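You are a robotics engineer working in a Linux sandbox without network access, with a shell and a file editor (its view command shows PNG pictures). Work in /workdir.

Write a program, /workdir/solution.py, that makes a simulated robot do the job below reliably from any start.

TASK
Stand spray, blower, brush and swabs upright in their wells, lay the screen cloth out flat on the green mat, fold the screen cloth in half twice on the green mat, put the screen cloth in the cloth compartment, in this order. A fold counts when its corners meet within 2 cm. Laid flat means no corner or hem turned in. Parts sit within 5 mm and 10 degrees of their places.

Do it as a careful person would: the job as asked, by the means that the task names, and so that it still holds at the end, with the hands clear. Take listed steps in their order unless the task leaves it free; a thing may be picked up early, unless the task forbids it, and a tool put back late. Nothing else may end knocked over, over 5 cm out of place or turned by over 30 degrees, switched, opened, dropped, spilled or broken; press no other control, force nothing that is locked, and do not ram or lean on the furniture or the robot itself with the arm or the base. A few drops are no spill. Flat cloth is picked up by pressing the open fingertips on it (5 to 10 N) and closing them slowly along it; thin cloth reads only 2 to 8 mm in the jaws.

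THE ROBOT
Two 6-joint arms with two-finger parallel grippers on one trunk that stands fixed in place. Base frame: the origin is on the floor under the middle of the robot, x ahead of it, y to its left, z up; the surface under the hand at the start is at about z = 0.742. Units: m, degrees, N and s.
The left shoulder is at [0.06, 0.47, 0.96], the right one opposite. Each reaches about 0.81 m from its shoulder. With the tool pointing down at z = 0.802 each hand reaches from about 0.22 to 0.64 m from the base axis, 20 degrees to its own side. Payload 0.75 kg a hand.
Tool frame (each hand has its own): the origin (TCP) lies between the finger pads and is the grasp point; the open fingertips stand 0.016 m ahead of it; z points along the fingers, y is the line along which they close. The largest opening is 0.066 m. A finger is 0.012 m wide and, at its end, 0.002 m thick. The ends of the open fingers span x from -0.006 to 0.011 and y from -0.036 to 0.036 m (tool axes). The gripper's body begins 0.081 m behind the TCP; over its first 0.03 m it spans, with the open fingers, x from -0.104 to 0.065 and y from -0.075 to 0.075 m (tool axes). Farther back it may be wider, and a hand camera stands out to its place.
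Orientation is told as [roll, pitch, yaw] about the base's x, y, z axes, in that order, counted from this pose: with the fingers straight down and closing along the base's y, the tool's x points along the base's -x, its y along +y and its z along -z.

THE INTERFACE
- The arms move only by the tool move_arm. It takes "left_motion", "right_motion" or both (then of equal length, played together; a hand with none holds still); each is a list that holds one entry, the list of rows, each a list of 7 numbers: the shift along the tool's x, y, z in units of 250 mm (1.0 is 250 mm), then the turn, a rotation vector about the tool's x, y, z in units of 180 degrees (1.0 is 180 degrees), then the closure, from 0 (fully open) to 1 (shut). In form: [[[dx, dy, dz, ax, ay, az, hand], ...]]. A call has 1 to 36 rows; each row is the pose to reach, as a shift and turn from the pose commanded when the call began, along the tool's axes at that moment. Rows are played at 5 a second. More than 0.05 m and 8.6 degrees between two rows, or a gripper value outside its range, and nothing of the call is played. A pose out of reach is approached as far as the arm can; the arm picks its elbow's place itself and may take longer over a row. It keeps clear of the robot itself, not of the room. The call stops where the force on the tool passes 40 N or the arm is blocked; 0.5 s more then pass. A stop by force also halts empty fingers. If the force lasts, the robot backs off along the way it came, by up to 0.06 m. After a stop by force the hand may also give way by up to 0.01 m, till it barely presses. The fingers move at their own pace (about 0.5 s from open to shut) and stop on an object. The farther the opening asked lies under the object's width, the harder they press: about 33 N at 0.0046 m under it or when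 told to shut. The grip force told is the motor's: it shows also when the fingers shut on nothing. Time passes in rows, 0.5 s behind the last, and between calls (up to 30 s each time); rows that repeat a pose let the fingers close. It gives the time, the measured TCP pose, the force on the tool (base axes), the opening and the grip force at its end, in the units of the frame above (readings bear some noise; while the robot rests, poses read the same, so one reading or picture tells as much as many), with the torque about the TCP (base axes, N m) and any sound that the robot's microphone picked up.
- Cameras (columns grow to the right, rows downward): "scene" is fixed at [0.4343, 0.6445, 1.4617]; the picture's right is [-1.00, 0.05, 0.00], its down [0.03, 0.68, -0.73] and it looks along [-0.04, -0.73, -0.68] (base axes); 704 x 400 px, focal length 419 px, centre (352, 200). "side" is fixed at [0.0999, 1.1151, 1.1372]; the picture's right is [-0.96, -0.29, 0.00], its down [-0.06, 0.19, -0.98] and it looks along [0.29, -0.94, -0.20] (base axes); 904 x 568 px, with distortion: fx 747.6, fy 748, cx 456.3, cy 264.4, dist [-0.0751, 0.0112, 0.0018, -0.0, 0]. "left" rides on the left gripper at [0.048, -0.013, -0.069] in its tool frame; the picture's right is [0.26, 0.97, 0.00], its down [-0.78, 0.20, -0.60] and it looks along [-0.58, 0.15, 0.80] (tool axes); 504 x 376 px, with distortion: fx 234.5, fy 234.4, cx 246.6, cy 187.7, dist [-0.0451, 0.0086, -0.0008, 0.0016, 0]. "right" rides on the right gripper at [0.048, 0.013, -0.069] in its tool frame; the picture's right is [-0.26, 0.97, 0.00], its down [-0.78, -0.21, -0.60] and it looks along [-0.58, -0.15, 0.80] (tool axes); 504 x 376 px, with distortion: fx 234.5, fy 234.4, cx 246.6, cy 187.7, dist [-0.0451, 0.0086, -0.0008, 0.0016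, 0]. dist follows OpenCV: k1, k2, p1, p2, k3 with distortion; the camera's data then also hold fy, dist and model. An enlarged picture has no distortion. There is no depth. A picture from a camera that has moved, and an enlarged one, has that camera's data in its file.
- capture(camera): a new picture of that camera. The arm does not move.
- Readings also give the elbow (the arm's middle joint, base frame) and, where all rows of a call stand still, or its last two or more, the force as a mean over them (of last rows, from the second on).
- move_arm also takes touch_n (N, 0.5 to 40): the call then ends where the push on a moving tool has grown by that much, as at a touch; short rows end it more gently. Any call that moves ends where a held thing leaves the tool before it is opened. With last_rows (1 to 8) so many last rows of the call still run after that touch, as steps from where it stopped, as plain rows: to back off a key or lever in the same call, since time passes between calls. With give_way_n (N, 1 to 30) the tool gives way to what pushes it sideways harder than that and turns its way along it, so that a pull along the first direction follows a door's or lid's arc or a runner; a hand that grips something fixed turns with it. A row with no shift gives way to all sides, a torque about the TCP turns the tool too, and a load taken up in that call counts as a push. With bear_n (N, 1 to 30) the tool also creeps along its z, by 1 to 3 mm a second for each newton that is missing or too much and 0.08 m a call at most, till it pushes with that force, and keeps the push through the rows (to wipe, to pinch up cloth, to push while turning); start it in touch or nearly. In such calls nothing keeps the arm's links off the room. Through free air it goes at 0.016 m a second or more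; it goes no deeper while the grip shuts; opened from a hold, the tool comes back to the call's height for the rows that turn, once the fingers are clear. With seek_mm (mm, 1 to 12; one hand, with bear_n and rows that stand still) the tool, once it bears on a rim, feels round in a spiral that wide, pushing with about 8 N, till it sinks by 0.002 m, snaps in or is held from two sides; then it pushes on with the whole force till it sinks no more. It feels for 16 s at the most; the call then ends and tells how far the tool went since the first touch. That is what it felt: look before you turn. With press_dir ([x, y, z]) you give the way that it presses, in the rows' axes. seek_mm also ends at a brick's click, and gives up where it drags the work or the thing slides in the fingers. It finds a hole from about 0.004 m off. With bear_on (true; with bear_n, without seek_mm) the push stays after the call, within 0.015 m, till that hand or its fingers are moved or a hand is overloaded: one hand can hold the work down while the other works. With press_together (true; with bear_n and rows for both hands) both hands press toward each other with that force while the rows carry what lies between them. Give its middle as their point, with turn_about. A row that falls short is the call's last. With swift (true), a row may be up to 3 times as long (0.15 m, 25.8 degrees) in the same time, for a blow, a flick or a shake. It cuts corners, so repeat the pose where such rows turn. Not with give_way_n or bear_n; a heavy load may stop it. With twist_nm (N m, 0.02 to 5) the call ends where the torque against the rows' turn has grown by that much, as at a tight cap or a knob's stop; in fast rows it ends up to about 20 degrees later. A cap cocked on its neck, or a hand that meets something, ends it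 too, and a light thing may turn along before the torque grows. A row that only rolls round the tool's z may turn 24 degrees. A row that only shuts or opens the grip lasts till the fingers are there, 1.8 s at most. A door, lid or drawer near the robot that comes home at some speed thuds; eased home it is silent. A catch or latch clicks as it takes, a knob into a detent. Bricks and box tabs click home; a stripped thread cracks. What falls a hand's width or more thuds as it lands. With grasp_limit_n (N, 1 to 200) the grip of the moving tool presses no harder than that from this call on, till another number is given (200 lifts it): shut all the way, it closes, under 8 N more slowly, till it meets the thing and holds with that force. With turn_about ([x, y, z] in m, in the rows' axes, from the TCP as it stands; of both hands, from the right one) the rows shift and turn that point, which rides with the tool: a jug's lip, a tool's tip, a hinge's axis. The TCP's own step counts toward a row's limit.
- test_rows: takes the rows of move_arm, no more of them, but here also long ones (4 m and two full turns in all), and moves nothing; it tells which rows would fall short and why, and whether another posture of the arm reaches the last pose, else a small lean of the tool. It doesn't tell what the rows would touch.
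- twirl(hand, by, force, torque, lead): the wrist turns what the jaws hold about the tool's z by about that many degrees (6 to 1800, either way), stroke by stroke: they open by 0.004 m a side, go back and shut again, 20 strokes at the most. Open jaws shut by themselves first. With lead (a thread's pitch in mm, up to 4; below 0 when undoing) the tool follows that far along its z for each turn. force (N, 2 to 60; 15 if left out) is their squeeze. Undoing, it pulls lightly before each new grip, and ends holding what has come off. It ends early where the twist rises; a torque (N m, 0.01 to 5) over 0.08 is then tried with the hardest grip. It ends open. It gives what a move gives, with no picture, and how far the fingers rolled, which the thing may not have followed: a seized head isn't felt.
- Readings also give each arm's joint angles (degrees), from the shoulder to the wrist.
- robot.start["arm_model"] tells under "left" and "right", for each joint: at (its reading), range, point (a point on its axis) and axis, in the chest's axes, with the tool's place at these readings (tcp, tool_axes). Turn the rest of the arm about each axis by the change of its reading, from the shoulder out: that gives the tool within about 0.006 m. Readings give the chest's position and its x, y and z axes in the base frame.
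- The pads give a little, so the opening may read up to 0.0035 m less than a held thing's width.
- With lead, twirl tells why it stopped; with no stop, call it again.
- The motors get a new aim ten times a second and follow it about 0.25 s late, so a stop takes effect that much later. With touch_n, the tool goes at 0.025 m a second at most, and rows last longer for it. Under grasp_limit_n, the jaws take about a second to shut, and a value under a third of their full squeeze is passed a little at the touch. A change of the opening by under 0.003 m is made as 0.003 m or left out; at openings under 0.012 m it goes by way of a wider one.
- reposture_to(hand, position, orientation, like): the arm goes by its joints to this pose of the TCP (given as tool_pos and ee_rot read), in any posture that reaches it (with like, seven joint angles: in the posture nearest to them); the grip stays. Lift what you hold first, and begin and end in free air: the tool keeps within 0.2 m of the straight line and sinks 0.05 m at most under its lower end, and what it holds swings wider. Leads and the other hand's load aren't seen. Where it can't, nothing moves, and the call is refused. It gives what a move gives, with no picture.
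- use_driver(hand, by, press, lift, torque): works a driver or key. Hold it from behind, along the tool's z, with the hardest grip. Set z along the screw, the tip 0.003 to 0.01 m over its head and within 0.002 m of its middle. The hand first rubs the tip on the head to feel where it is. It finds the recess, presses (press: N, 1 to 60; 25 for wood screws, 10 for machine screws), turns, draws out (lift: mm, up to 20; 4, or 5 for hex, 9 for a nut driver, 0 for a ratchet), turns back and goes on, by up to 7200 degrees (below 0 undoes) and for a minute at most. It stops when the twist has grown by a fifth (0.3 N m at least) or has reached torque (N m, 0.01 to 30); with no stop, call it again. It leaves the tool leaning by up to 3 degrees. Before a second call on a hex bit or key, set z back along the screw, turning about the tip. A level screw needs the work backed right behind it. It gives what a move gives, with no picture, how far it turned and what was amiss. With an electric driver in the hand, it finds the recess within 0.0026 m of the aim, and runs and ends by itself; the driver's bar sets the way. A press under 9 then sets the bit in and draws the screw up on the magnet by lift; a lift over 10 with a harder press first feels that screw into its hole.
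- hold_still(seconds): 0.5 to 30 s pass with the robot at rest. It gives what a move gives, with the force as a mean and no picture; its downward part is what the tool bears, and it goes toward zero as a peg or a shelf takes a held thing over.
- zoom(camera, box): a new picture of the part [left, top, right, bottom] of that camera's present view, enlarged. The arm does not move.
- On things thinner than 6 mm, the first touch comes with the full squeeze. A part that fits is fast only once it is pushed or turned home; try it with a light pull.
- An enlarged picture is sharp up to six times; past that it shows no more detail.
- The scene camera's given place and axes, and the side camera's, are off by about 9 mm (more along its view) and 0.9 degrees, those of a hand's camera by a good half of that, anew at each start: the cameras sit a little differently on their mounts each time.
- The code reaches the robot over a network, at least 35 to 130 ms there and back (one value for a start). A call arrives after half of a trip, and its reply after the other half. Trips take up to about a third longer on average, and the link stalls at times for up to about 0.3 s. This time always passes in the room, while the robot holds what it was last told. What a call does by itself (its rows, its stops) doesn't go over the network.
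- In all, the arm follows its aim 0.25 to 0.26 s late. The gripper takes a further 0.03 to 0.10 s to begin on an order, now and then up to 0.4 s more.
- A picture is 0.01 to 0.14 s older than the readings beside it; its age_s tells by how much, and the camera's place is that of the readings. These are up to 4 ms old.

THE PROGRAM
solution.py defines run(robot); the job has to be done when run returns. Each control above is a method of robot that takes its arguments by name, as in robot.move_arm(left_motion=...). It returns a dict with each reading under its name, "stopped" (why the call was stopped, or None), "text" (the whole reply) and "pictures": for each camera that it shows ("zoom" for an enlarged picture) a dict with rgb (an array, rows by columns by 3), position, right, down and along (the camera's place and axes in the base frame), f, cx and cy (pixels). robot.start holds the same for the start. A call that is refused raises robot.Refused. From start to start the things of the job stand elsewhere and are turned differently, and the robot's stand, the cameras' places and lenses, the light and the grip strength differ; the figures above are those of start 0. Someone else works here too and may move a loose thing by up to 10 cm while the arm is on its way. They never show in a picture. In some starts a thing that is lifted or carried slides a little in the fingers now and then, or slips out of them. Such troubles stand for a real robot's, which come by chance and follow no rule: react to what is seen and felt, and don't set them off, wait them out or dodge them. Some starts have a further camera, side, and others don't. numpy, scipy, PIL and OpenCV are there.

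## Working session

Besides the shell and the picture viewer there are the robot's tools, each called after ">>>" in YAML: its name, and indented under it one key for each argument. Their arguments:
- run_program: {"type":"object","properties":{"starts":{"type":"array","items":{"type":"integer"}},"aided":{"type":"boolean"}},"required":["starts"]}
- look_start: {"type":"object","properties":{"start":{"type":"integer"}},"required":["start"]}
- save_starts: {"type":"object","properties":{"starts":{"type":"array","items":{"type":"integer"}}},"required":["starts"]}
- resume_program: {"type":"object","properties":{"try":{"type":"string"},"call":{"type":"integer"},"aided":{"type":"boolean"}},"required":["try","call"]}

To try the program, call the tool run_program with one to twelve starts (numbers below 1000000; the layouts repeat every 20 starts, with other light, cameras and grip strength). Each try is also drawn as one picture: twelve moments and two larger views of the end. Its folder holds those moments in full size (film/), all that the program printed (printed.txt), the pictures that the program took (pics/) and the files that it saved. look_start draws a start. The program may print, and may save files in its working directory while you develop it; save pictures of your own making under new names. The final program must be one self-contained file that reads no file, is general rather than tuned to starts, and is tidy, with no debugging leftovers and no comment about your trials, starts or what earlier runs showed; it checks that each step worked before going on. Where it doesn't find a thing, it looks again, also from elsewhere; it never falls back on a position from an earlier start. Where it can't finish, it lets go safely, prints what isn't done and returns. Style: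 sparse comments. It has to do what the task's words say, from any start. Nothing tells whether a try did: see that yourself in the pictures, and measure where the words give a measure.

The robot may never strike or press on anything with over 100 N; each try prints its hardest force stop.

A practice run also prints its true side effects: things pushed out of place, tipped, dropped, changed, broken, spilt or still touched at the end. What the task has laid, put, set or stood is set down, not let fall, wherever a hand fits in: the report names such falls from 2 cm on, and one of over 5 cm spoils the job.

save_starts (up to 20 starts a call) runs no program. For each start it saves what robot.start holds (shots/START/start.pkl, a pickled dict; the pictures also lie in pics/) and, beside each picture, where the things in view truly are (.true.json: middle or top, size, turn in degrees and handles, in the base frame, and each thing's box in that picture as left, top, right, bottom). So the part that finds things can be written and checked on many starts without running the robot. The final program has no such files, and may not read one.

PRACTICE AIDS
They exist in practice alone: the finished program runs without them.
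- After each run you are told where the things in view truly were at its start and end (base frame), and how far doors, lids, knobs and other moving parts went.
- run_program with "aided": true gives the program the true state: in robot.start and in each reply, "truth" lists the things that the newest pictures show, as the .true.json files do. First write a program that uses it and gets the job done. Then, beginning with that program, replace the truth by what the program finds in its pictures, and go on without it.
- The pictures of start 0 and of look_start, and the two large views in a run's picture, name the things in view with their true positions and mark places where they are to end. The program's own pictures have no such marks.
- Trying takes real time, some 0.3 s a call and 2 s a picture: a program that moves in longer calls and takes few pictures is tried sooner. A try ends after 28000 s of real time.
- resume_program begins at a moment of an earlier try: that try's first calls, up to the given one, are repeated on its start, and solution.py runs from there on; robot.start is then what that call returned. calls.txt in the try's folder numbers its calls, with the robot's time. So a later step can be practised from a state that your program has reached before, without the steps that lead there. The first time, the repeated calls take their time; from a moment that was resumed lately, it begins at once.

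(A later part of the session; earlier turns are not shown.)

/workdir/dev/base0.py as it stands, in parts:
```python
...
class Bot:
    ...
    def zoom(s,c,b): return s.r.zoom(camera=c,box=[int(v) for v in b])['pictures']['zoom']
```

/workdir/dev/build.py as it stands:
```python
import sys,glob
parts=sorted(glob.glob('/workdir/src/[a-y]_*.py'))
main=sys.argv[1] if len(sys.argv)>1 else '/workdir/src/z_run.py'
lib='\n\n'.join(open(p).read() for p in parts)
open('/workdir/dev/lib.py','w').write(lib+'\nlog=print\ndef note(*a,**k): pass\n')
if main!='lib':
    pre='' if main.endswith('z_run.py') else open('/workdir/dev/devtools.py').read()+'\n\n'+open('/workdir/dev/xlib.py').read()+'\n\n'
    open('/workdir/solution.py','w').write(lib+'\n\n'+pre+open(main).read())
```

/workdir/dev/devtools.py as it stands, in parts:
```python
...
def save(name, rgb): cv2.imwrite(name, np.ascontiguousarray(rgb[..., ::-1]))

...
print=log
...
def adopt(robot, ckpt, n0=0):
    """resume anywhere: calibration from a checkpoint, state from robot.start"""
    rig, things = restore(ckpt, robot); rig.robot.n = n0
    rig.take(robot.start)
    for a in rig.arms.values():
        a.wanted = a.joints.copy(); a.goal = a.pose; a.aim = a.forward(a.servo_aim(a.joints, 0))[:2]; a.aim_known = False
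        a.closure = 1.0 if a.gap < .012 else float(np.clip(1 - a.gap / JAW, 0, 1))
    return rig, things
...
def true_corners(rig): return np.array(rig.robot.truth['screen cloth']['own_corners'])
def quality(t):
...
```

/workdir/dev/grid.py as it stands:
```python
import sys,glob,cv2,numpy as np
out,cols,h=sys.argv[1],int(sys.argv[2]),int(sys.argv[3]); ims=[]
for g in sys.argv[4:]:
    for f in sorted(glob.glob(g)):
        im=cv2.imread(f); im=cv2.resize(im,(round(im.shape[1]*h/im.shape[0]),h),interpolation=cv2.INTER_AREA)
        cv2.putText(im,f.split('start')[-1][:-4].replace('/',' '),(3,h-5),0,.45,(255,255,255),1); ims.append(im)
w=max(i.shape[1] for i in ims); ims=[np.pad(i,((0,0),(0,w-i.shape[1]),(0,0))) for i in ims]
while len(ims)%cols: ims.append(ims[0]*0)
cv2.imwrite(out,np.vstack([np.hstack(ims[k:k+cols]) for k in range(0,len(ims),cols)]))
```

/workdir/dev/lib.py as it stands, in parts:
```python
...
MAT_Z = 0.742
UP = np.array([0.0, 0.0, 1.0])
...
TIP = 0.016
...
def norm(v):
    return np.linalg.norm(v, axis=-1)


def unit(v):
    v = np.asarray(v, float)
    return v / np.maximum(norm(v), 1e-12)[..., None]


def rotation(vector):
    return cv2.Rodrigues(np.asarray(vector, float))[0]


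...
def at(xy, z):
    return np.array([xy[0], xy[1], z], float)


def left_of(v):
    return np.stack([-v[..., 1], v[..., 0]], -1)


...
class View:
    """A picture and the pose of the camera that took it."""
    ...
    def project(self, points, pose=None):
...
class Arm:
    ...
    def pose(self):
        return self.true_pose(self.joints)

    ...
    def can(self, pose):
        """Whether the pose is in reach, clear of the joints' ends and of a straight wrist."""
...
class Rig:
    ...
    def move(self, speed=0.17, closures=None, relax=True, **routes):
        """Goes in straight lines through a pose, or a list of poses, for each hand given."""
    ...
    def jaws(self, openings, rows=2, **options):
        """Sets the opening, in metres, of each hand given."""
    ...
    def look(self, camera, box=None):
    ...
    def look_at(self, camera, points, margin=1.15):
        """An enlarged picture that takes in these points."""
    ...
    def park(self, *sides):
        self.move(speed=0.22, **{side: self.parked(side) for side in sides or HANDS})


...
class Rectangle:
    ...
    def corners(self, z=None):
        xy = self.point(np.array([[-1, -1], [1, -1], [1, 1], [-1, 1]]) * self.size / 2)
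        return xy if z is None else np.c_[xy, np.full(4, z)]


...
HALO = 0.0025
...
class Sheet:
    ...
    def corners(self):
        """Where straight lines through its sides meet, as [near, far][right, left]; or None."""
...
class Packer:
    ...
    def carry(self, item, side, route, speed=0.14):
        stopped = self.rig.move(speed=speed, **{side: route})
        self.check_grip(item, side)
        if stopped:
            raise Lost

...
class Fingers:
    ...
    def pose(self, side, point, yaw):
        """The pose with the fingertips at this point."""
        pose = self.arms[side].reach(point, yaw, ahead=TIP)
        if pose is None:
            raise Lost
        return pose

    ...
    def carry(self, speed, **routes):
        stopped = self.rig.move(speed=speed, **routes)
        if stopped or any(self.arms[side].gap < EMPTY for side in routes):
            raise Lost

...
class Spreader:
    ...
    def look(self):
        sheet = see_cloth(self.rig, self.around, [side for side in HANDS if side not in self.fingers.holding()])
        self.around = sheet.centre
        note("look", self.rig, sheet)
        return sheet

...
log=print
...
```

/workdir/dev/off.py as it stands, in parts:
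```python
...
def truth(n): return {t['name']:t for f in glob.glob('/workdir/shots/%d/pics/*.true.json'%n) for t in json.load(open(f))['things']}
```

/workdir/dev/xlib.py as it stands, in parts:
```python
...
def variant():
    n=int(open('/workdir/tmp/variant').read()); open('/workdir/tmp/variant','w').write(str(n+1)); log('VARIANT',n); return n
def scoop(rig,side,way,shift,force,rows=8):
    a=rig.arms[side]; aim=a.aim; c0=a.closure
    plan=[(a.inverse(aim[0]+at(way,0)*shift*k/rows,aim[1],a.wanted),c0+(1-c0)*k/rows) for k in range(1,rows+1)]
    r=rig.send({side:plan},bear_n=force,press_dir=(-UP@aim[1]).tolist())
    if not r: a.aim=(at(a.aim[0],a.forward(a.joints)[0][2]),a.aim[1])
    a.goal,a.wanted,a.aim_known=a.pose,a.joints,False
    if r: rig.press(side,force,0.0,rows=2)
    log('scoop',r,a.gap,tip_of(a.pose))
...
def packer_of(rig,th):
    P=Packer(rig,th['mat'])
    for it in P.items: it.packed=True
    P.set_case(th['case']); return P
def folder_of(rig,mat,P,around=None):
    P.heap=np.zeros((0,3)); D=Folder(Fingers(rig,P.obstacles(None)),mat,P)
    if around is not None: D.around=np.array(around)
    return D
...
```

```bash
cd /workdir; for d in runs/02[3-9]* runs/03[01]*; do echo == $d; grep -h "VARIANT\|scoop\|depth\|quarter\|_end" $d/log.txt | cut -c1-200; done; python3 dev/grid.py tmp/g.png 4 330 runs/02[5-8]*/n0*_end.png runs/02[5-8]*/n0*_over.png runs/045*/n09_look.png runs/045*/n10_stowed.png
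```

```text
== runs/023_start17
VARIANT 0
== runs/024_start17
VARIANT 0
scoop None 0.0076 [ 0.559 -0.226  0.744]
== runs/025_start17
VARIANT 1
scoop None 0.0078 [ 0.562 -0.222  0.744]
== runs/026_start17
VARIANT 2
scoop None 0.0066 [ 0.561 -0.221  0.743]
== runs/027_start17
VARIANT 0
scoop None 0.0037 [ 0.516 -0.219  0.743]
depth 0.03473509403001813
n03_quarter c 221 t 406.7 w 45 [[0.573, 0.045, 0.746], [0.557, 0.028, 0.752], [0.577, 0.032, 0.743], [0.58, 0.024, 0.746]] 0.26 [0.066, 0.066] ('area 0.259', [0.156, 0.159])
CHECKPOINT quarter call 221 time 406.7
n04_end c 223 t 410.6 w 47 [[0.573, 0.045, 0.746], [0.557, 0.028, 0.752], [0.577, 0.032, 0.743], [0.58, 0.024, 0.746]] 0.26 [0.066, 0.066] 
== runs/028_start17
VARIANT 1
scoop None 0.0065 [ 0.522 -0.229  0.743]
depth 0.02493276802993373
n03_quarter c 222 t 398.2 w 32 [[0.575, 0.053, 0.743], [0.557, 0.032, 0.749], [0.578, 0.032, 0.743], [0.58, 0.028, 0.745]] 0.27 [0.066, 0.0658] ('area 0.264', [0.156, 0.159])
CHECKPOINT quarter call 222 time 398.2
n04_end c 224 t 402.0 w 34 [[0.575, 0.053, 0.743], [0.557, 0.032, 0.749], [0.578, 0.032, 0.743], [0.58, 0.028, 0.745]] 0.27 [0.066, 0.0658] 
== runs/029_start17
VARIANT 2
scoop None 0.0079 [ 0.539 -0.223  0.743]
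depth 0.031051591644382998
n03_quarter c 222 t 398.2 w 34 [[0.581, 0.054, 0.747], [0.571, 0.029, 0.768], [0.579, 0.03, 0.743], [0.582, 0.026, 0.744]] 0.25 [0.066, 0.0658] ('area 0.246', [0.157, 0.152])
CHECKPOINT quarter call 222 time 398.2
n04_end c 224 t 402.1 w 36 [[0.581, 0.054, 0.747], [0.571, 0.029, 0.768], [0.579, 0.03, 0.743], [0.582, 0.026, 0.744]] 0.25 [0.066, 0.0658] 
== runs/030_start17
VARIANT 0
scoop None 0.0083 [ 0.521 -0.06   0.743]
n04_end c 243 t 428.1 w 97 [[0.435, -0.399, 0.745], [0.421, -0.415, 0.747], [0.444, -0.457, 0.745], [0.44, -0.443, 0.745]] 0.23 [0.066, 0.0404] 
== runs/031_start17
VARIANT 1
scoop None 0.0078 [ 0.522 -0.06   0.744]
n04_end c 242 t 424.8 w 56 [[0.438, -0.392, 0.745], [0.42, -0.414, 0.75], [0.443, -0.406, 0.745], [0.444, -0.414, 0.747]] 0.25 [0.066, 0.0398] 
```

View /workdir/tmp/g.png

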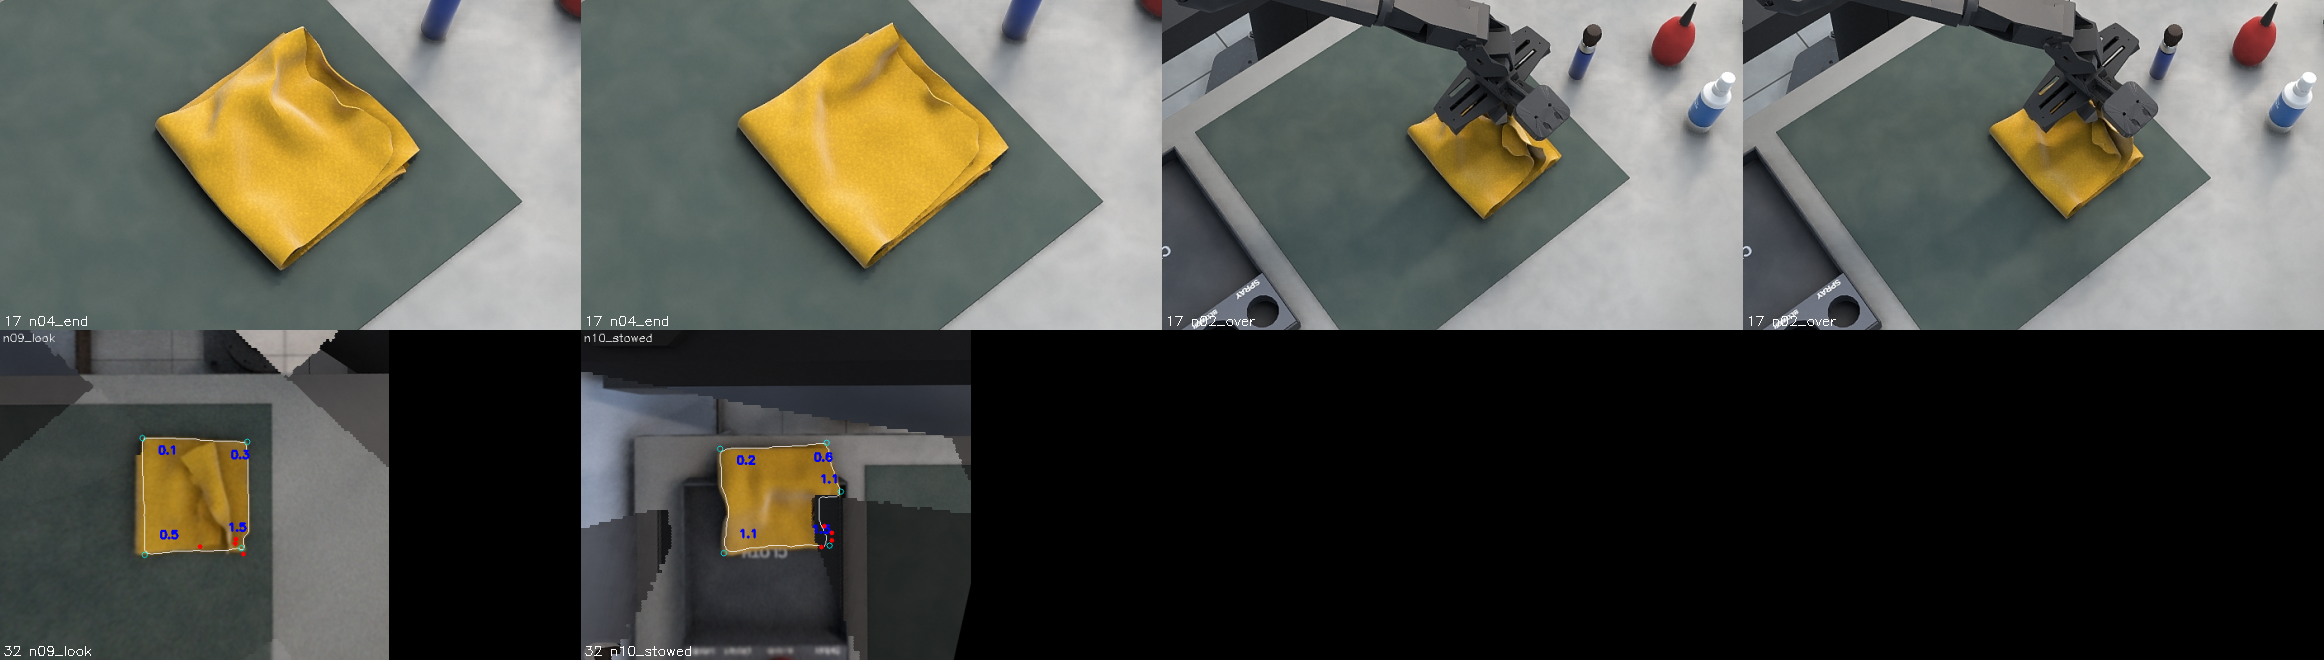

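```bash
cd /workdir
cat >> dev/xlib.py <<'E'
def shot(rig, name, c, r=.11, h=.16):
    save(name + '.png', rig.look_at('scene', at(c, .742) + np.array(list(itertools.product((-r, r), (-r, r), (0, h)))), 1.0).rgb)
    if 'side' in rig.robot.start['pictures']:
        v = View(rig.robot.start['pictures']['side']); p = v.project(at(c, .742 + h / 2)); save(name + 's.png', rig.robot.zoom(camera='side', box=[int(a) for a in np.r_[p - [90, 57], p + [90, 57]]])['pictures']['zoom']['rgb'])
    log(name, (true_corners(rig) * 1000).round().astype(int).tolist(), quality(rig.robot.truth['screen cloth']), [a.gap for a in rig.arms.values()])
def P_(tip, axes): return (np.asarray(tip) - TIP * axes[:, 2], axes)
E
cat > dev/x28.py <<'E'
def run(robot):
  try:
    rig, th = adopt(robot, '/workdir/runs/039_start32/items.ckpt', 355); mat = th['mat']; P = packer_of(rig, th)
    D = folder_of(rig, mat, P, (.39, -.1)); F = D.fingers; arms = rig.arms; R = arms['right']
    sign, op, lean, h = [(-1, .036, 45, .022), (1, .036, 0, .022), (-1, .046, 45, .022), (1, .030, 0, .022)][variant()]
    strip = D.look(); start, end = strip.corners().mean(0)[::sign]; way = unit(end - start)
    start, end = start + HALO * way, end - HALO * way
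    rig.park('left')
    mid = (start + end) / 2
    yaw = F.scoop(strip, start, way, [(at(mid, .86), 0), (at(end, .77), 0)], op)
    tip = F.tip('right')[:2]; depth = (tip - start) @ way; log('depth', depth, 'aside', (tip - start) @ left_of(way))
    shot(rig, 's1', tip, .08, .05)
    radius = norm(end - start) / 2 - depth
    def key(angle):
        a = np.radians(angle); part = angle / 180
        r = radius - .012 * np.sin(a)
        p = at(mid - way * r * np.cos(a) + left_of(way) * ((tip - start) @ left_of(way)), MAT_Z + r * np.sin(a) + h * abs(np.cos(a)))
        base = F.pose('right', p, yaw)
        axes = rotation(-np.radians(lean * np.clip((angle - 70) / 80, 0, 1)) * at(left_of(way), 0) * -1) @ base[1]
        return P_(p, axes)
    ks = [key(a) for a in (25, 50, 75, 100, 125, 150, 180)]
    log('can', [int(R.can(k)) for k in ks], ks[-1][1][:, 2])
    F.carry(.1, right=ks[:3]); shot(rig, 's2', mid, .1, .13)
    F.carry(.1, right=ks[3:5]); shot(rig, 's3', mid + .05 * way, .1, .13)
    F.carry(.08, right=ks[5:]); shot(rig, 's4', mid + .08 * way, .1, .05)
    rig.jaws({'right': .02 if lean else .04}, rows=3); shot(rig, 's5', mid + .08 * way, .1, .05)
    g = R.goal
    rig.move(speed=.08, right=[(g[0] + at(way, 0) * .03 + .012 * UP, g[1]), (g[0] + at(way, 0) * .06 + .08 * UP, g[1])]); rig.park('right')
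    shot(rig, 's6', mid + .075 * way, .09, .02)
  except Exception: log(traceback.format_exc())
E
python3 dev/build.py dev/x28.py; echo 0 > tmp/variant; python3 - <<'E'
import numpy as np,cv2
way=np.array([0,-1.]); l=np.array([-way[1],way[0],0]); print(cv2.Rodrigues(np.radians(45)*l)[0]@[0,0,-1])
E
```

```text
[ 0.          0.70710678 -0.70710678]
```

>>> resume_program:
  try: "046_start32"
  call: 355
  aided: true

```text
start 32: the program ran to its end; ended at 665 s after 38 calls; force stops 0; side effects: none; picture: runs/052_start32/film.png
truly, at the start (base frame, m): spray bottle middle [0.671, 0.18, 0.799], turned -5.0 degrees; air blower middle [0.531, 0.235, 0.802], turned -98.0 degrees; dust brush middle [0.54, 0.17, 0.795], turned -102.0 degrees; swab tube middle [0.41, 0.357, 0.784], turned 119.0 degrees; screen cloth middle [0.33, 0.152, 0.759], its own corners [[0.305, 0.256, 0.741], [0.335, 0.163, 0.741], [0.421, 0.034, 0.743], [0.272, 0.184, 0.772]], 20% lying open; green mat top [0.46, -0.12, 0.742], turned 90.0 degrees; cloth compartment top [0.386, -0.455, 0.744], turned -90.0 degrees; kit case middle [0.42, -0.455, 0.754], turned -90.0 degrees; network lead middle [0.376, 0.45, 0.743]
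truly, at the end (base frame, m): spray bottle middle [0.522, -0.381, 0.803], turned -52.0 degrees; air blower middle [0.521, -0.436, 0.806], turned -113.0 degrees; dust brush middle [0.522, -0.489, 0.799], turned -126.0 degrees; swab tube middle [0.52, -0.532, 0.788], turned 78.0 degrees; screen cloth middle [0.387, -0.173, 0.748], its own corners [[0.436, -0.267, 0.743], [0.462, -0.227, 0.743], [0.456, -0.232, 0.743], [0.437, -0.251, 0.747]], 27% lying open; green mat top [0.46, -0.12, 0.742], turned 90.0 degrees; cloth compartment top [0.386, -0.455, 0.744], turned -90.0 degrees; network lead middle [0.376, 0.45, 0.743]; kit case middle [0.42, -0.455, 0.754], turned -90.0 degrees; network plug middle [0.512, 0.479, 0.747], turned -90.0 degrees
```

>>> resume_program:
  try: "046_start32"
  call: 355
  aided: true

```text
start 32: the program ran to its end; ended at 658 s after 36 calls; force stops 0; side effects: none; picture: runs/053_start32/film.png
truly, at the start (base frame, m): spray bottle middle [0.671, 0.18, 0.799], turned -5.0 degrees; air blower middle [0.531, 0.235, 0.802], turned -98.0 degrees; dust brush middle [0.54, 0.17, 0.795], turned -102.0 degrees; swab tube middle [0.41, 0.357, 0.784], turned 119.0 degrees; screen cloth middle [0.33, 0.152, 0.759], its own corners [[0.305, 0.256, 0.741], [0.335, 0.163, 0.741], [0.421, 0.034, 0.743], [0.272, 0.184, 0.772]], 20% lying open; green mat top [0.46, -0.12, 0.742], turned 90.0 degrees; cloth compartment top [0.386, -0.455, 0.744], turned -90.0 degrees; kit case middle [0.42, -0.455, 0.754], turned -90.0 degrees; network lead middle [0.376, 0.45, 0.743]
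truly, at the end (base frame, m): spray bottle middle [0.522, -0.381, 0.803], turned -52.0 degrees; air blower middle [0.521, -0.436, 0.806], turned -113.0 degrees; dust brush middle [0.522, -0.489, 0.799], turned -126.0 degrees; swab tube middle [0.52, -0.532, 0.788], turned 78.0 degrees; screen cloth middle [0.393, -0.004, 0.746], its own corners [[0.461, 0.051, 0.745], [0.468, 0.078, 0.746], [0.463, 0.076, 0.747], [0.457, 0.048, 0.743]], 29% lying open; green mat top [0.46, -0.12, 0.742], turned 90.0 degrees; cloth compartment top [0.386, -0.455, 0.744], turned -90.0 degrees; network lead middle [0.376, 0.45, 0.743]; kit case middle [0.42, -0.455, 0.754], turned -90.0 degrees; network plug middle [0.512, 0.479, 0.747], turned -90.0 degrees
```

```bash
cd /workdir; for d in runs/05[23]*; do cat $d/log.txt | cut -c1-250 | grep -v "^n01"; done; python3 dev/grid.py tmp/g.png 6 210 runs/052*/s?.png runs/052*/s?s.png runs/053*/s?.png runs/053*/s?s.png
```

```text
VARIANT 0
shift [0.    0.002] 0.85 61
pinched [('right', 0.0034)]
depth 0.025199939984146096 aside -0.0029153726624550095
s1 [[437, 56, 787], [462, -227, 743], [456, -232, 743], [426, 52, 751]] STRIP [-6, -5, 0]=7 [11, 4, 36]=37 [0.0659, 0.0034]
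can [1, 1, 1, 1, 1, 1, 1] [-0.     0.707 -0.707]
s2 [[447, -62, 878], [462, -226, 743], [456, -232, 743], [436, -49, 861]]  [0.0659, 0.0034]
s3 [[443, -193, 864], [462, -226, 743], [456, -232, 743], [434, -144, 861]]  [0.0659, 0.0034]
s4 [[434, -264, 763], [462, -227, 743], [456, -232, 743], [434, -231, 777]] PACKET max 50 [[-13, -26, 21], [16, 11, 1], [10, 6, 1], [-13, 7, 35]] top 42 [0.0659, 0.0034]
s5 [[434, -266, 755], [462, -227, 743], [456, -232, 743], [433, -245, 769]] PACKET max 49 [[-12, -24, 13], [16, 15, 1], [10, 10, 1], [-13, -3, 27]] top 37 [0.0659, 0.0197]
s6 [[436, -267, 743], [462, -227, 743], [456, -232, 743], [437, -251, 747]] PACKET max 47 [[-12, -23, 1], [14, 17, 1], [8, 12, 1], [-11, -7, 5]] top 26 [0.0659, 0.0195]
VARIANT 1
shift [0. 0.] 0.83 67
pinched [('right', 0.0045)]
depth 0.026893734946567424 aside -0.0006181235371095127
s1 [[460, 52, 746], [452, -239, 752], [444, -243, 753], [457, 48, 744]] STRIP [3, 4, 2]=5 [-8, -4, 1]=9 [0.0659, 0.0045]
can [1, 1, 1, 1, 1, 1, 1] [ 0.019  0.029 -0.999]
s2 [[460, 52, 746], [449, -150, 847], [443, -152, 847], [457, 48, 744]]  [0.0659, 0.0045]
s3 [[460, 52, 746], [451, -60, 841], [445, -61, 840], [457, 49, 744]]  [0.0659, 0.0045]
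s4 [[460, 52, 747], [457, 2, 756], [450, 0, 754], [457, 48, 744]] PACKET max 53 [[4, 26, 5], [1, -24, 14], [-6, -26, 12], [1, 22, 2]] top 51 [0.0659, 0.0045]
s5 [[460, 52, 746], [468, 65, 770], [463, 62, 772], [457, 48, 744]] PACKET max 32 [[-2, -5, 4], [6, 8, 28], [1, 5, 30], [-5, -9, 2]] top 51 [0.0659, 0.0403]
s6 [[461, 51, 745], [468, 78, 746], [463, 76, 747], [457, 48, 743]] PACKET max 32 [[-1, -12, 3], [6, 15, 4], [1, 13, 5], [-5, -15, 1]] top 14 [0.0659, 0.0403]
```

View /workdir/tmp/g.png

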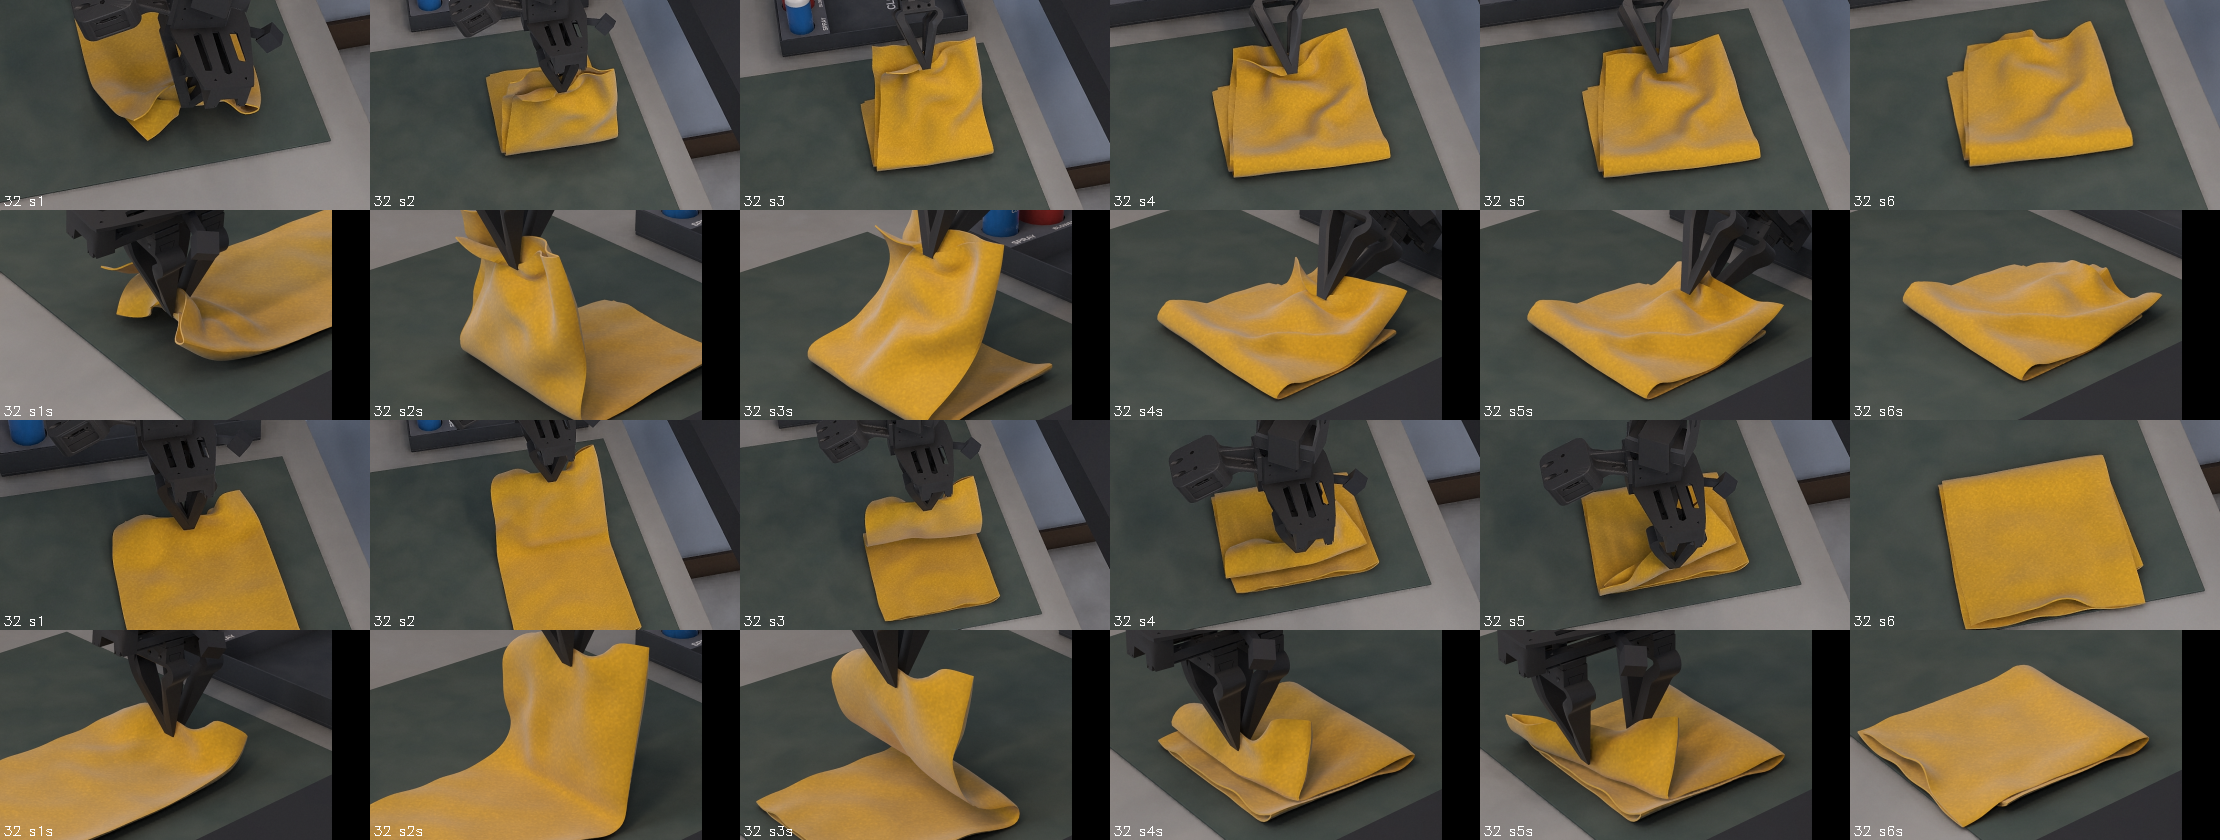

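```bash
cd /workdir
cat > dev/x28.py <<'E'
def run(robot):
  try:
    rig, th = adopt(robot, '/workdir/runs/039_start32/items.ckpt', 355); mat = th['mat']; P = packer_of(rig, th)
    D = folder_of(rig, mat, P, (.39, -.1)); F = D.fingers; arms = rig.arms; R = arms['right']
    op, short, flat, h, wide = [(.036, .027, .9, .022, .04), (.036, .015, .7, .018, .04), (.036, .012, .7, .018, .022), (.032, .02, .8, .022, .04)][variant()]
    strip = D.look(); start, end = strip.corners().mean(0); way = unit(end - start)
    start, end = start + HALO * way, end - HALO * way
    rig.park('left')
    mid = (start + end) / 2
    yaw = F.scoop(strip, start, way, [(at(mid, .86), 0), (at(end, .77), 0)], op)
    tip = F.tip('right')[:2]; depth = (tip - start) @ way; log('depth', depth, 'aside', (tip - start) @ left_of(way))
    radius = norm(end - start) / 2 - depth - short / 2
    def key(angle):
        a = np.radians(angle)
        return F.pose('right', at(tip + way * radius * (1 - np.cos(a)), MAT_Z + h + (flat * radius - h) * np.sin(a)), yaw)
    ks = [key(a) for a in (25, 50, 75, 100, 125, 150, 180)]
    F.carry(.1, right=ks); shot(rig, 's4', mid + .08 * way, .1, .05); log(F.tip('right'), {k: v for k, v in rig.robot.truth['screen cloth'].items() if k in ('centre', 'size', 'middle')})
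    rig.jaws({'right': wide}, rows=3); shot(rig, 's5', mid + .08 * way, .1, .05)
    g = R.goal
    rig.move(speed=.08, right=[(g[0] + at(way, 0) * .03 + .012 * UP, g[1]), (g[0] + at(way, 0) * .06 + .08 * UP, g[1])]); rig.park('right')
    shot(rig, 's6', mid + .075 * way, .09, .02)
  except Exception: log(traceback.format_exc())
E
python3 dev/build.py dev/x28.py; echo 0 > tmp/variant
```

```text
(no output)
```

>>> resume_program:
  try: "046_start32"
  call: 355
  aided: true

```text
start 32: the program ran to its end; ended at 653 s after 27 calls; force stops 0; side effects: none; picture: runs/054_start32/film.png
truly, at the start (base frame, m): spray bottle middle [0.671, 0.18, 0.799], turned -5.0 degrees; air blower middle [0.531, 0.235, 0.802], turned -98.0 degrees; dust brush middle [0.54, 0.17, 0.795], turned -102.0 degrees; swab tube middle [0.41, 0.357, 0.784], turned 119.0 degrees; screen cloth middle [0.33, 0.152, 0.759], its own corners [[0.305, 0.256, 0.741], [0.335, 0.163, 0.741], [0.421, 0.034, 0.743], [0.272, 0.184, 0.772]], 20% lying open; green mat top [0.46, -0.12, 0.742], turned 90.0 degrees; cloth compartment top [0.386, -0.455, 0.744], turned -90.0 degrees; kit case middle [0.42, -0.455, 0.754], turned -90.0 degrees; network lead middle [0.376, 0.45, 0.743]
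truly, at the end (base frame, m): spray bottle middle [0.522, -0.381, 0.803], turned -52.0 degrees; air blower middle [0.521, -0.436, 0.806], turned -113.0 degrees; dust brush middle [0.522, -0.489, 0.799], turned -126.0 degrees; swab tube middle [0.52, -0.532, 0.788], turned 78.0 degrees; screen cloth middle [0.393, -0.021, 0.746], its own corners [[0.46, 0.051, 0.747], [0.466, 0.045, 0.755], [0.461, 0.043, 0.756], [0.457, 0.048, 0.744]], 26% lying open; green mat top [0.46, -0.12, 0.742], turned 90.0 degrees; cloth compartment top [0.386, -0.455, 0.744], turned -90.0 degrees; network lead middle [0.376, 0.45, 0.743]; kit case middle [0.42, -0.455, 0.754], turned -90.0 degrees; network plug middle [0.512, 0.479, 0.747], turned -90.0 degrees
```

>>> resume_program:
  try: "046_start32"
  call: 355
  aided: true

```text
start 32: the program ran to its end; ended at 654 s after 27 calls; force stops 0; side effects: none; picture: runs/055_start32/film.png
truly, at the start (base frame, m): spray bottle middle [0.671, 0.18, 0.799], turned -5.0 degrees; air blower middle [0.531, 0.235, 0.802], turned -98.0 degrees; dust brush middle [0.54, 0.17, 0.795], turned -102.0 degrees; swab tube middle [0.41, 0.357, 0.784], turned 119.0 degrees; screen cloth middle [0.33, 0.152, 0.759], its own corners [[0.305, 0.256, 0.741], [0.335, 0.163, 0.741], [0.421, 0.034, 0.743], [0.272, 0.184, 0.772]], 20% lying open; green mat top [0.46, -0.12, 0.742], turned 90.0 degrees; cloth compartment top [0.386, -0.455, 0.744], turned -90.0 degrees; kit case middle [0.42, -0.455, 0.754], turned -90.0 degrees; network lead middle [0.376, 0.45, 0.743]
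truly, at the end (base frame, m): spray bottle middle [0.522, -0.381, 0.803], turned -52.0 degrees; air blower middle [0.521, -0.436, 0.806], turned -113.0 degrees; dust brush middle [0.522, -0.489, 0.799], turned -126.0 degrees; swab tube middle [0.52, -0.532, 0.788], turned 78.0 degrees; screen cloth middle [0.393, -0.019, 0.746], its own corners [[0.46, 0.052, 0.747], [0.467, 0.047, 0.755], [0.461, 0.045, 0.755], [0.457, 0.049, 0.744]], 26% lying open; green mat top [0.46, -0.12, 0.742], turned 90.0 degrees; cloth compartment top [0.386, -0.455, 0.744], turned -90.0 degrees; network lead middle [0.376, 0.45, 0.743]; kit case middle [0.42, -0.455, 0.754], turned -90.0 degrees; network plug middle [0.512, 0.479, 0.747], turned -90.0 degrees
```

>>> resume_program:
  try: "046_start32"
  call: 355
  aided: true

```text
start 32: the program ran to its end; ended at 658 s after 27 calls; force stops 0; side effects: none; picture: runs/056_start32/film.png
truly, at the start (base frame, m): spray bottle middle [0.671, 0.18, 0.799], turned -5.0 degrees; air blower middle [0.531, 0.235, 0.802], turned -98.0 degrees; dust brush middle [0.54, 0.17, 0.795], turned -102.0 degrees; swab tube middle [0.41, 0.357, 0.784], turned 119.0 degrees; screen cloth middle [0.33, 0.152, 0.759], its own corners [[0.305, 0.256, 0.741], [0.335, 0.163, 0.741], [0.421, 0.034, 0.743], [0.272, 0.184, 0.772]], 20% lying open; green mat top [0.46, -0.12, 0.742], turned 90.0 degrees; cloth compartment top [0.386, -0.455, 0.744], turned -90.0 degrees; kit case middle [0.42, -0.455, 0.754], turned -90.0 degrees; network lead middle [0.376, 0.45, 0.743]
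truly, at the end (base frame, m): spray bottle middle [0.522, -0.381, 0.803], turned -52.0 degrees; air blower middle [0.521, -0.436, 0.806], turned -113.0 degrees; dust brush middle [0.522, -0.489, 0.799], turned -126.0 degrees; swab tube middle [0.52, -0.532, 0.788], turned 78.0 degrees; screen cloth middle [0.393, -0.019, 0.746], its own corners [[0.46, 0.051, 0.747], [0.466, 0.049, 0.754], [0.46, 0.047, 0.754], [0.457, 0.048, 0.744]], 26% lying open; green mat top [0.46, -0.12, 0.742], turned 90.0 degrees; cloth compartment top [0.386, -0.455, 0.744], turned -90.0 degrees; network lead middle [0.376, 0.45, 0.743]; kit case middle [0.42, -0.455, 0.754], turned -90.0 degrees; network plug middle [0.512, 0.479, 0.747], turned -90.0 degrees
```

>>> resume_program:
  try: "046_start32"
  call: 355
  aided: true

```text
start 32: the program ran to its end; ended at 653 s after 27 calls; force stops 0; side effects: none; picture: runs/057_start32/film.png
truly, at the start (base frame, m): spray bottle middle [0.671, 0.18, 0.799], turned -5.0 degrees; air blower middle [0.531, 0.235, 0.802], turned -98.0 degrees; dust brush middle [0.54, 0.17, 0.795], turned -102.0 degrees; swab tube middle [0.41, 0.357, 0.784], turned 119.0 degrees; screen cloth middle [0.33, 0.152, 0.759], its own corners [[0.305, 0.256, 0.741], [0.335, 0.163, 0.741], [0.421, 0.034, 0.743], [0.272, 0.184, 0.772]], 20% lying open; green mat top [0.46, -0.12, 0.742], turned 90.0 degrees; cloth compartment top [0.386, -0.455, 0.744], turned -90.0 degrees; kit case middle [0.42, -0.455, 0.754], turned -90.0 degrees; network lead middle [0.376, 0.45, 0.743]
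truly, at the end (base frame, m): spray bottle middle [0.522, -0.381, 0.803], turned -52.0 degrees; air blower middle [0.521, -0.436, 0.806], turned -113.0 degrees; dust brush middle [0.522, -0.489, 0.799], turned -126.0 degrees; swab tube middle [0.52, -0.532, 0.788], turned 78.0 degrees; screen cloth middle [0.391, -0.025, 0.748], its own corners [[0.461, 0.051, 0.746], [0.451, 0.044, 0.752], [0.445, 0.032, 0.755], [0.458, 0.049, 0.744]], 27% lying open; green mat top [0.46, -0.12, 0.742], turned 90.0 degrees; cloth compartment top [0.386, -0.455, 0.744], turned -90.0 degrees; network lead middle [0.376, 0.45, 0.743]; kit case middle [0.42, -0.455, 0.754], turned -90.0 degrees; network plug middle [0.512, 0.479, 0.747], turned -90.0 degrees
```

```bash
cd /workdir; for d in runs/05[4-7]*; do cat $d/log.txt | cut -c1-250 | grep -v "^n01\|^shift"; done; python3 dev/grid.py tmp/g.png 4 230 $(for d in runs/05[4-7]*; do echo $d/s4s.png $d/s5s.png $d/s6s.png $d/s6.png; done)
```

```text
VARIANT 0
pinched [('right', 0.004)]
depth 0.026471290661450767 aside -0.0012802798151481144
s4 [[460, 51, 747], [458, -22, 756], [452, -24, 754], [457, 48, 744]]  [0.0659, 0.004]
[0.388 0.004 0.763] {'centre': [0.393, -0.027, 0.749]}
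s5 [[460, 51, 747], [468, 29, 771], [461, 9, 776], [457, 48, 744]] PACKET max 51 [[-2, 17, 5], [7, -5, 29], [-1, -25, 34], [-5, 14, 2]] top 50 [0.0659, 0.0402]
s6 [[460, 51, 747], [466, 45, 755], [461, 43, 756], [457, 48, 744]] PACKET max 14 [[-1, 4, 5], [5, -2, 13], [0, -4, 14], [-4, 1, 2]] top 20 [0.0659, 0.0402]
VARIANT 1
pinched [('right', 0.0042)]
depth 0.026438020165900942 aside -0.001121449220888987
s4 [[460, 52, 747], [457, -15, 760], [452, -15, 755], [457, 49, 744]] PACKET max 68 [[4, 34, 5], [1, -33, 18], [-5, -33, 13], [1, 31, 2]] top 57 [0.0659, 0.0042]
[0.387 0.016 0.761] {'centre': [0.393, -0.023, 0.749]}
s5 [[460, 52, 747], [465, 44, 763], [460, 42, 763], [457, 49, 744]] PACKET max 21 [[-1, 5, 5], [5, -3, 21], [-1, -5, 21], [-4, 2, 2]] top 25 [0.0659, 0.0402]
s6 [[460, 52, 747], [467, 47, 755], [461, 45, 755], [457, 49, 744]] PACKET max 15 [[-1, 4, 5], [6, -1, 13], [0, -3, 13], [-4, 1, 2]] top 20 [0.0659, 0.0402]
VARIANT 2
pinched [('right', 0.0045)]
depth 0.025944675536761608 aside -0.0010684467245482068
s4 [[460, 51, 747], [457, -10, 758], [451, -10, 753], [457, 48, 744]] PACKET max 62 [[4, 31, 5], [1, -30, 16], [-5, -30, 11], [1, 28, 2]] top 49 [0.0659, 0.0046]
[0.388 0.019 0.759] {'centre': [0.392, -0.022, 0.748]}
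s5 [[460, 51, 747], [465, 37, 770], [459, 34, 771], [457, 48, 744]] PACKET max 30 [[0, 8, 5], [5, -5, 28], [-1, -8, 29], [-3, 6, 2]] top 44 [0.0659, 0.0221]
s6 [[460, 51, 747], [466, 49, 754], [460, 47, 754], [457, 48, 744]] PACKET max 13 [[-1, 2, 5], [5, 0, 12], [-1, -2, 12], [-4, -1, 2]] top 20 [0.0659, 0.0221]
VARIANT 3
pinched [('right', 0.0027)]
depth 0.023445996860337357 aside -0.0006928336389524316
s4 [[461, 51, 747], [454, 33, 769], [448, 10, 770], [458, 49, 744]] PACKET max 48 [[6, 15, 5], [-1, -3, 27], [-7, -26, 28], [3, 13, 2]] top 40 [0.0659, 0.0027]
[0.387 0.014 0.764] {'centre': [0.392, -0.026, 0.751]}
s5 [[461, 51, 747], [451, 43, 755], [446, 30, 758], [458, 49, 744]] PACKET max 28 [[7, 8, 5], [-3, 0, 13], [-8, -13, 16], [4, 6, 2]] top 29 [0.0659, 0.0397]
s6 [[461, 51, 746], [451, 44, 752], [445, 32, 755], [458, 49, 744]] PACKET max 26 [[7, 7, 4], [-3, 0, 10], [-9, -12, 13], [4, 5, 2]] top 28 [0.0659, 0.0397]
```

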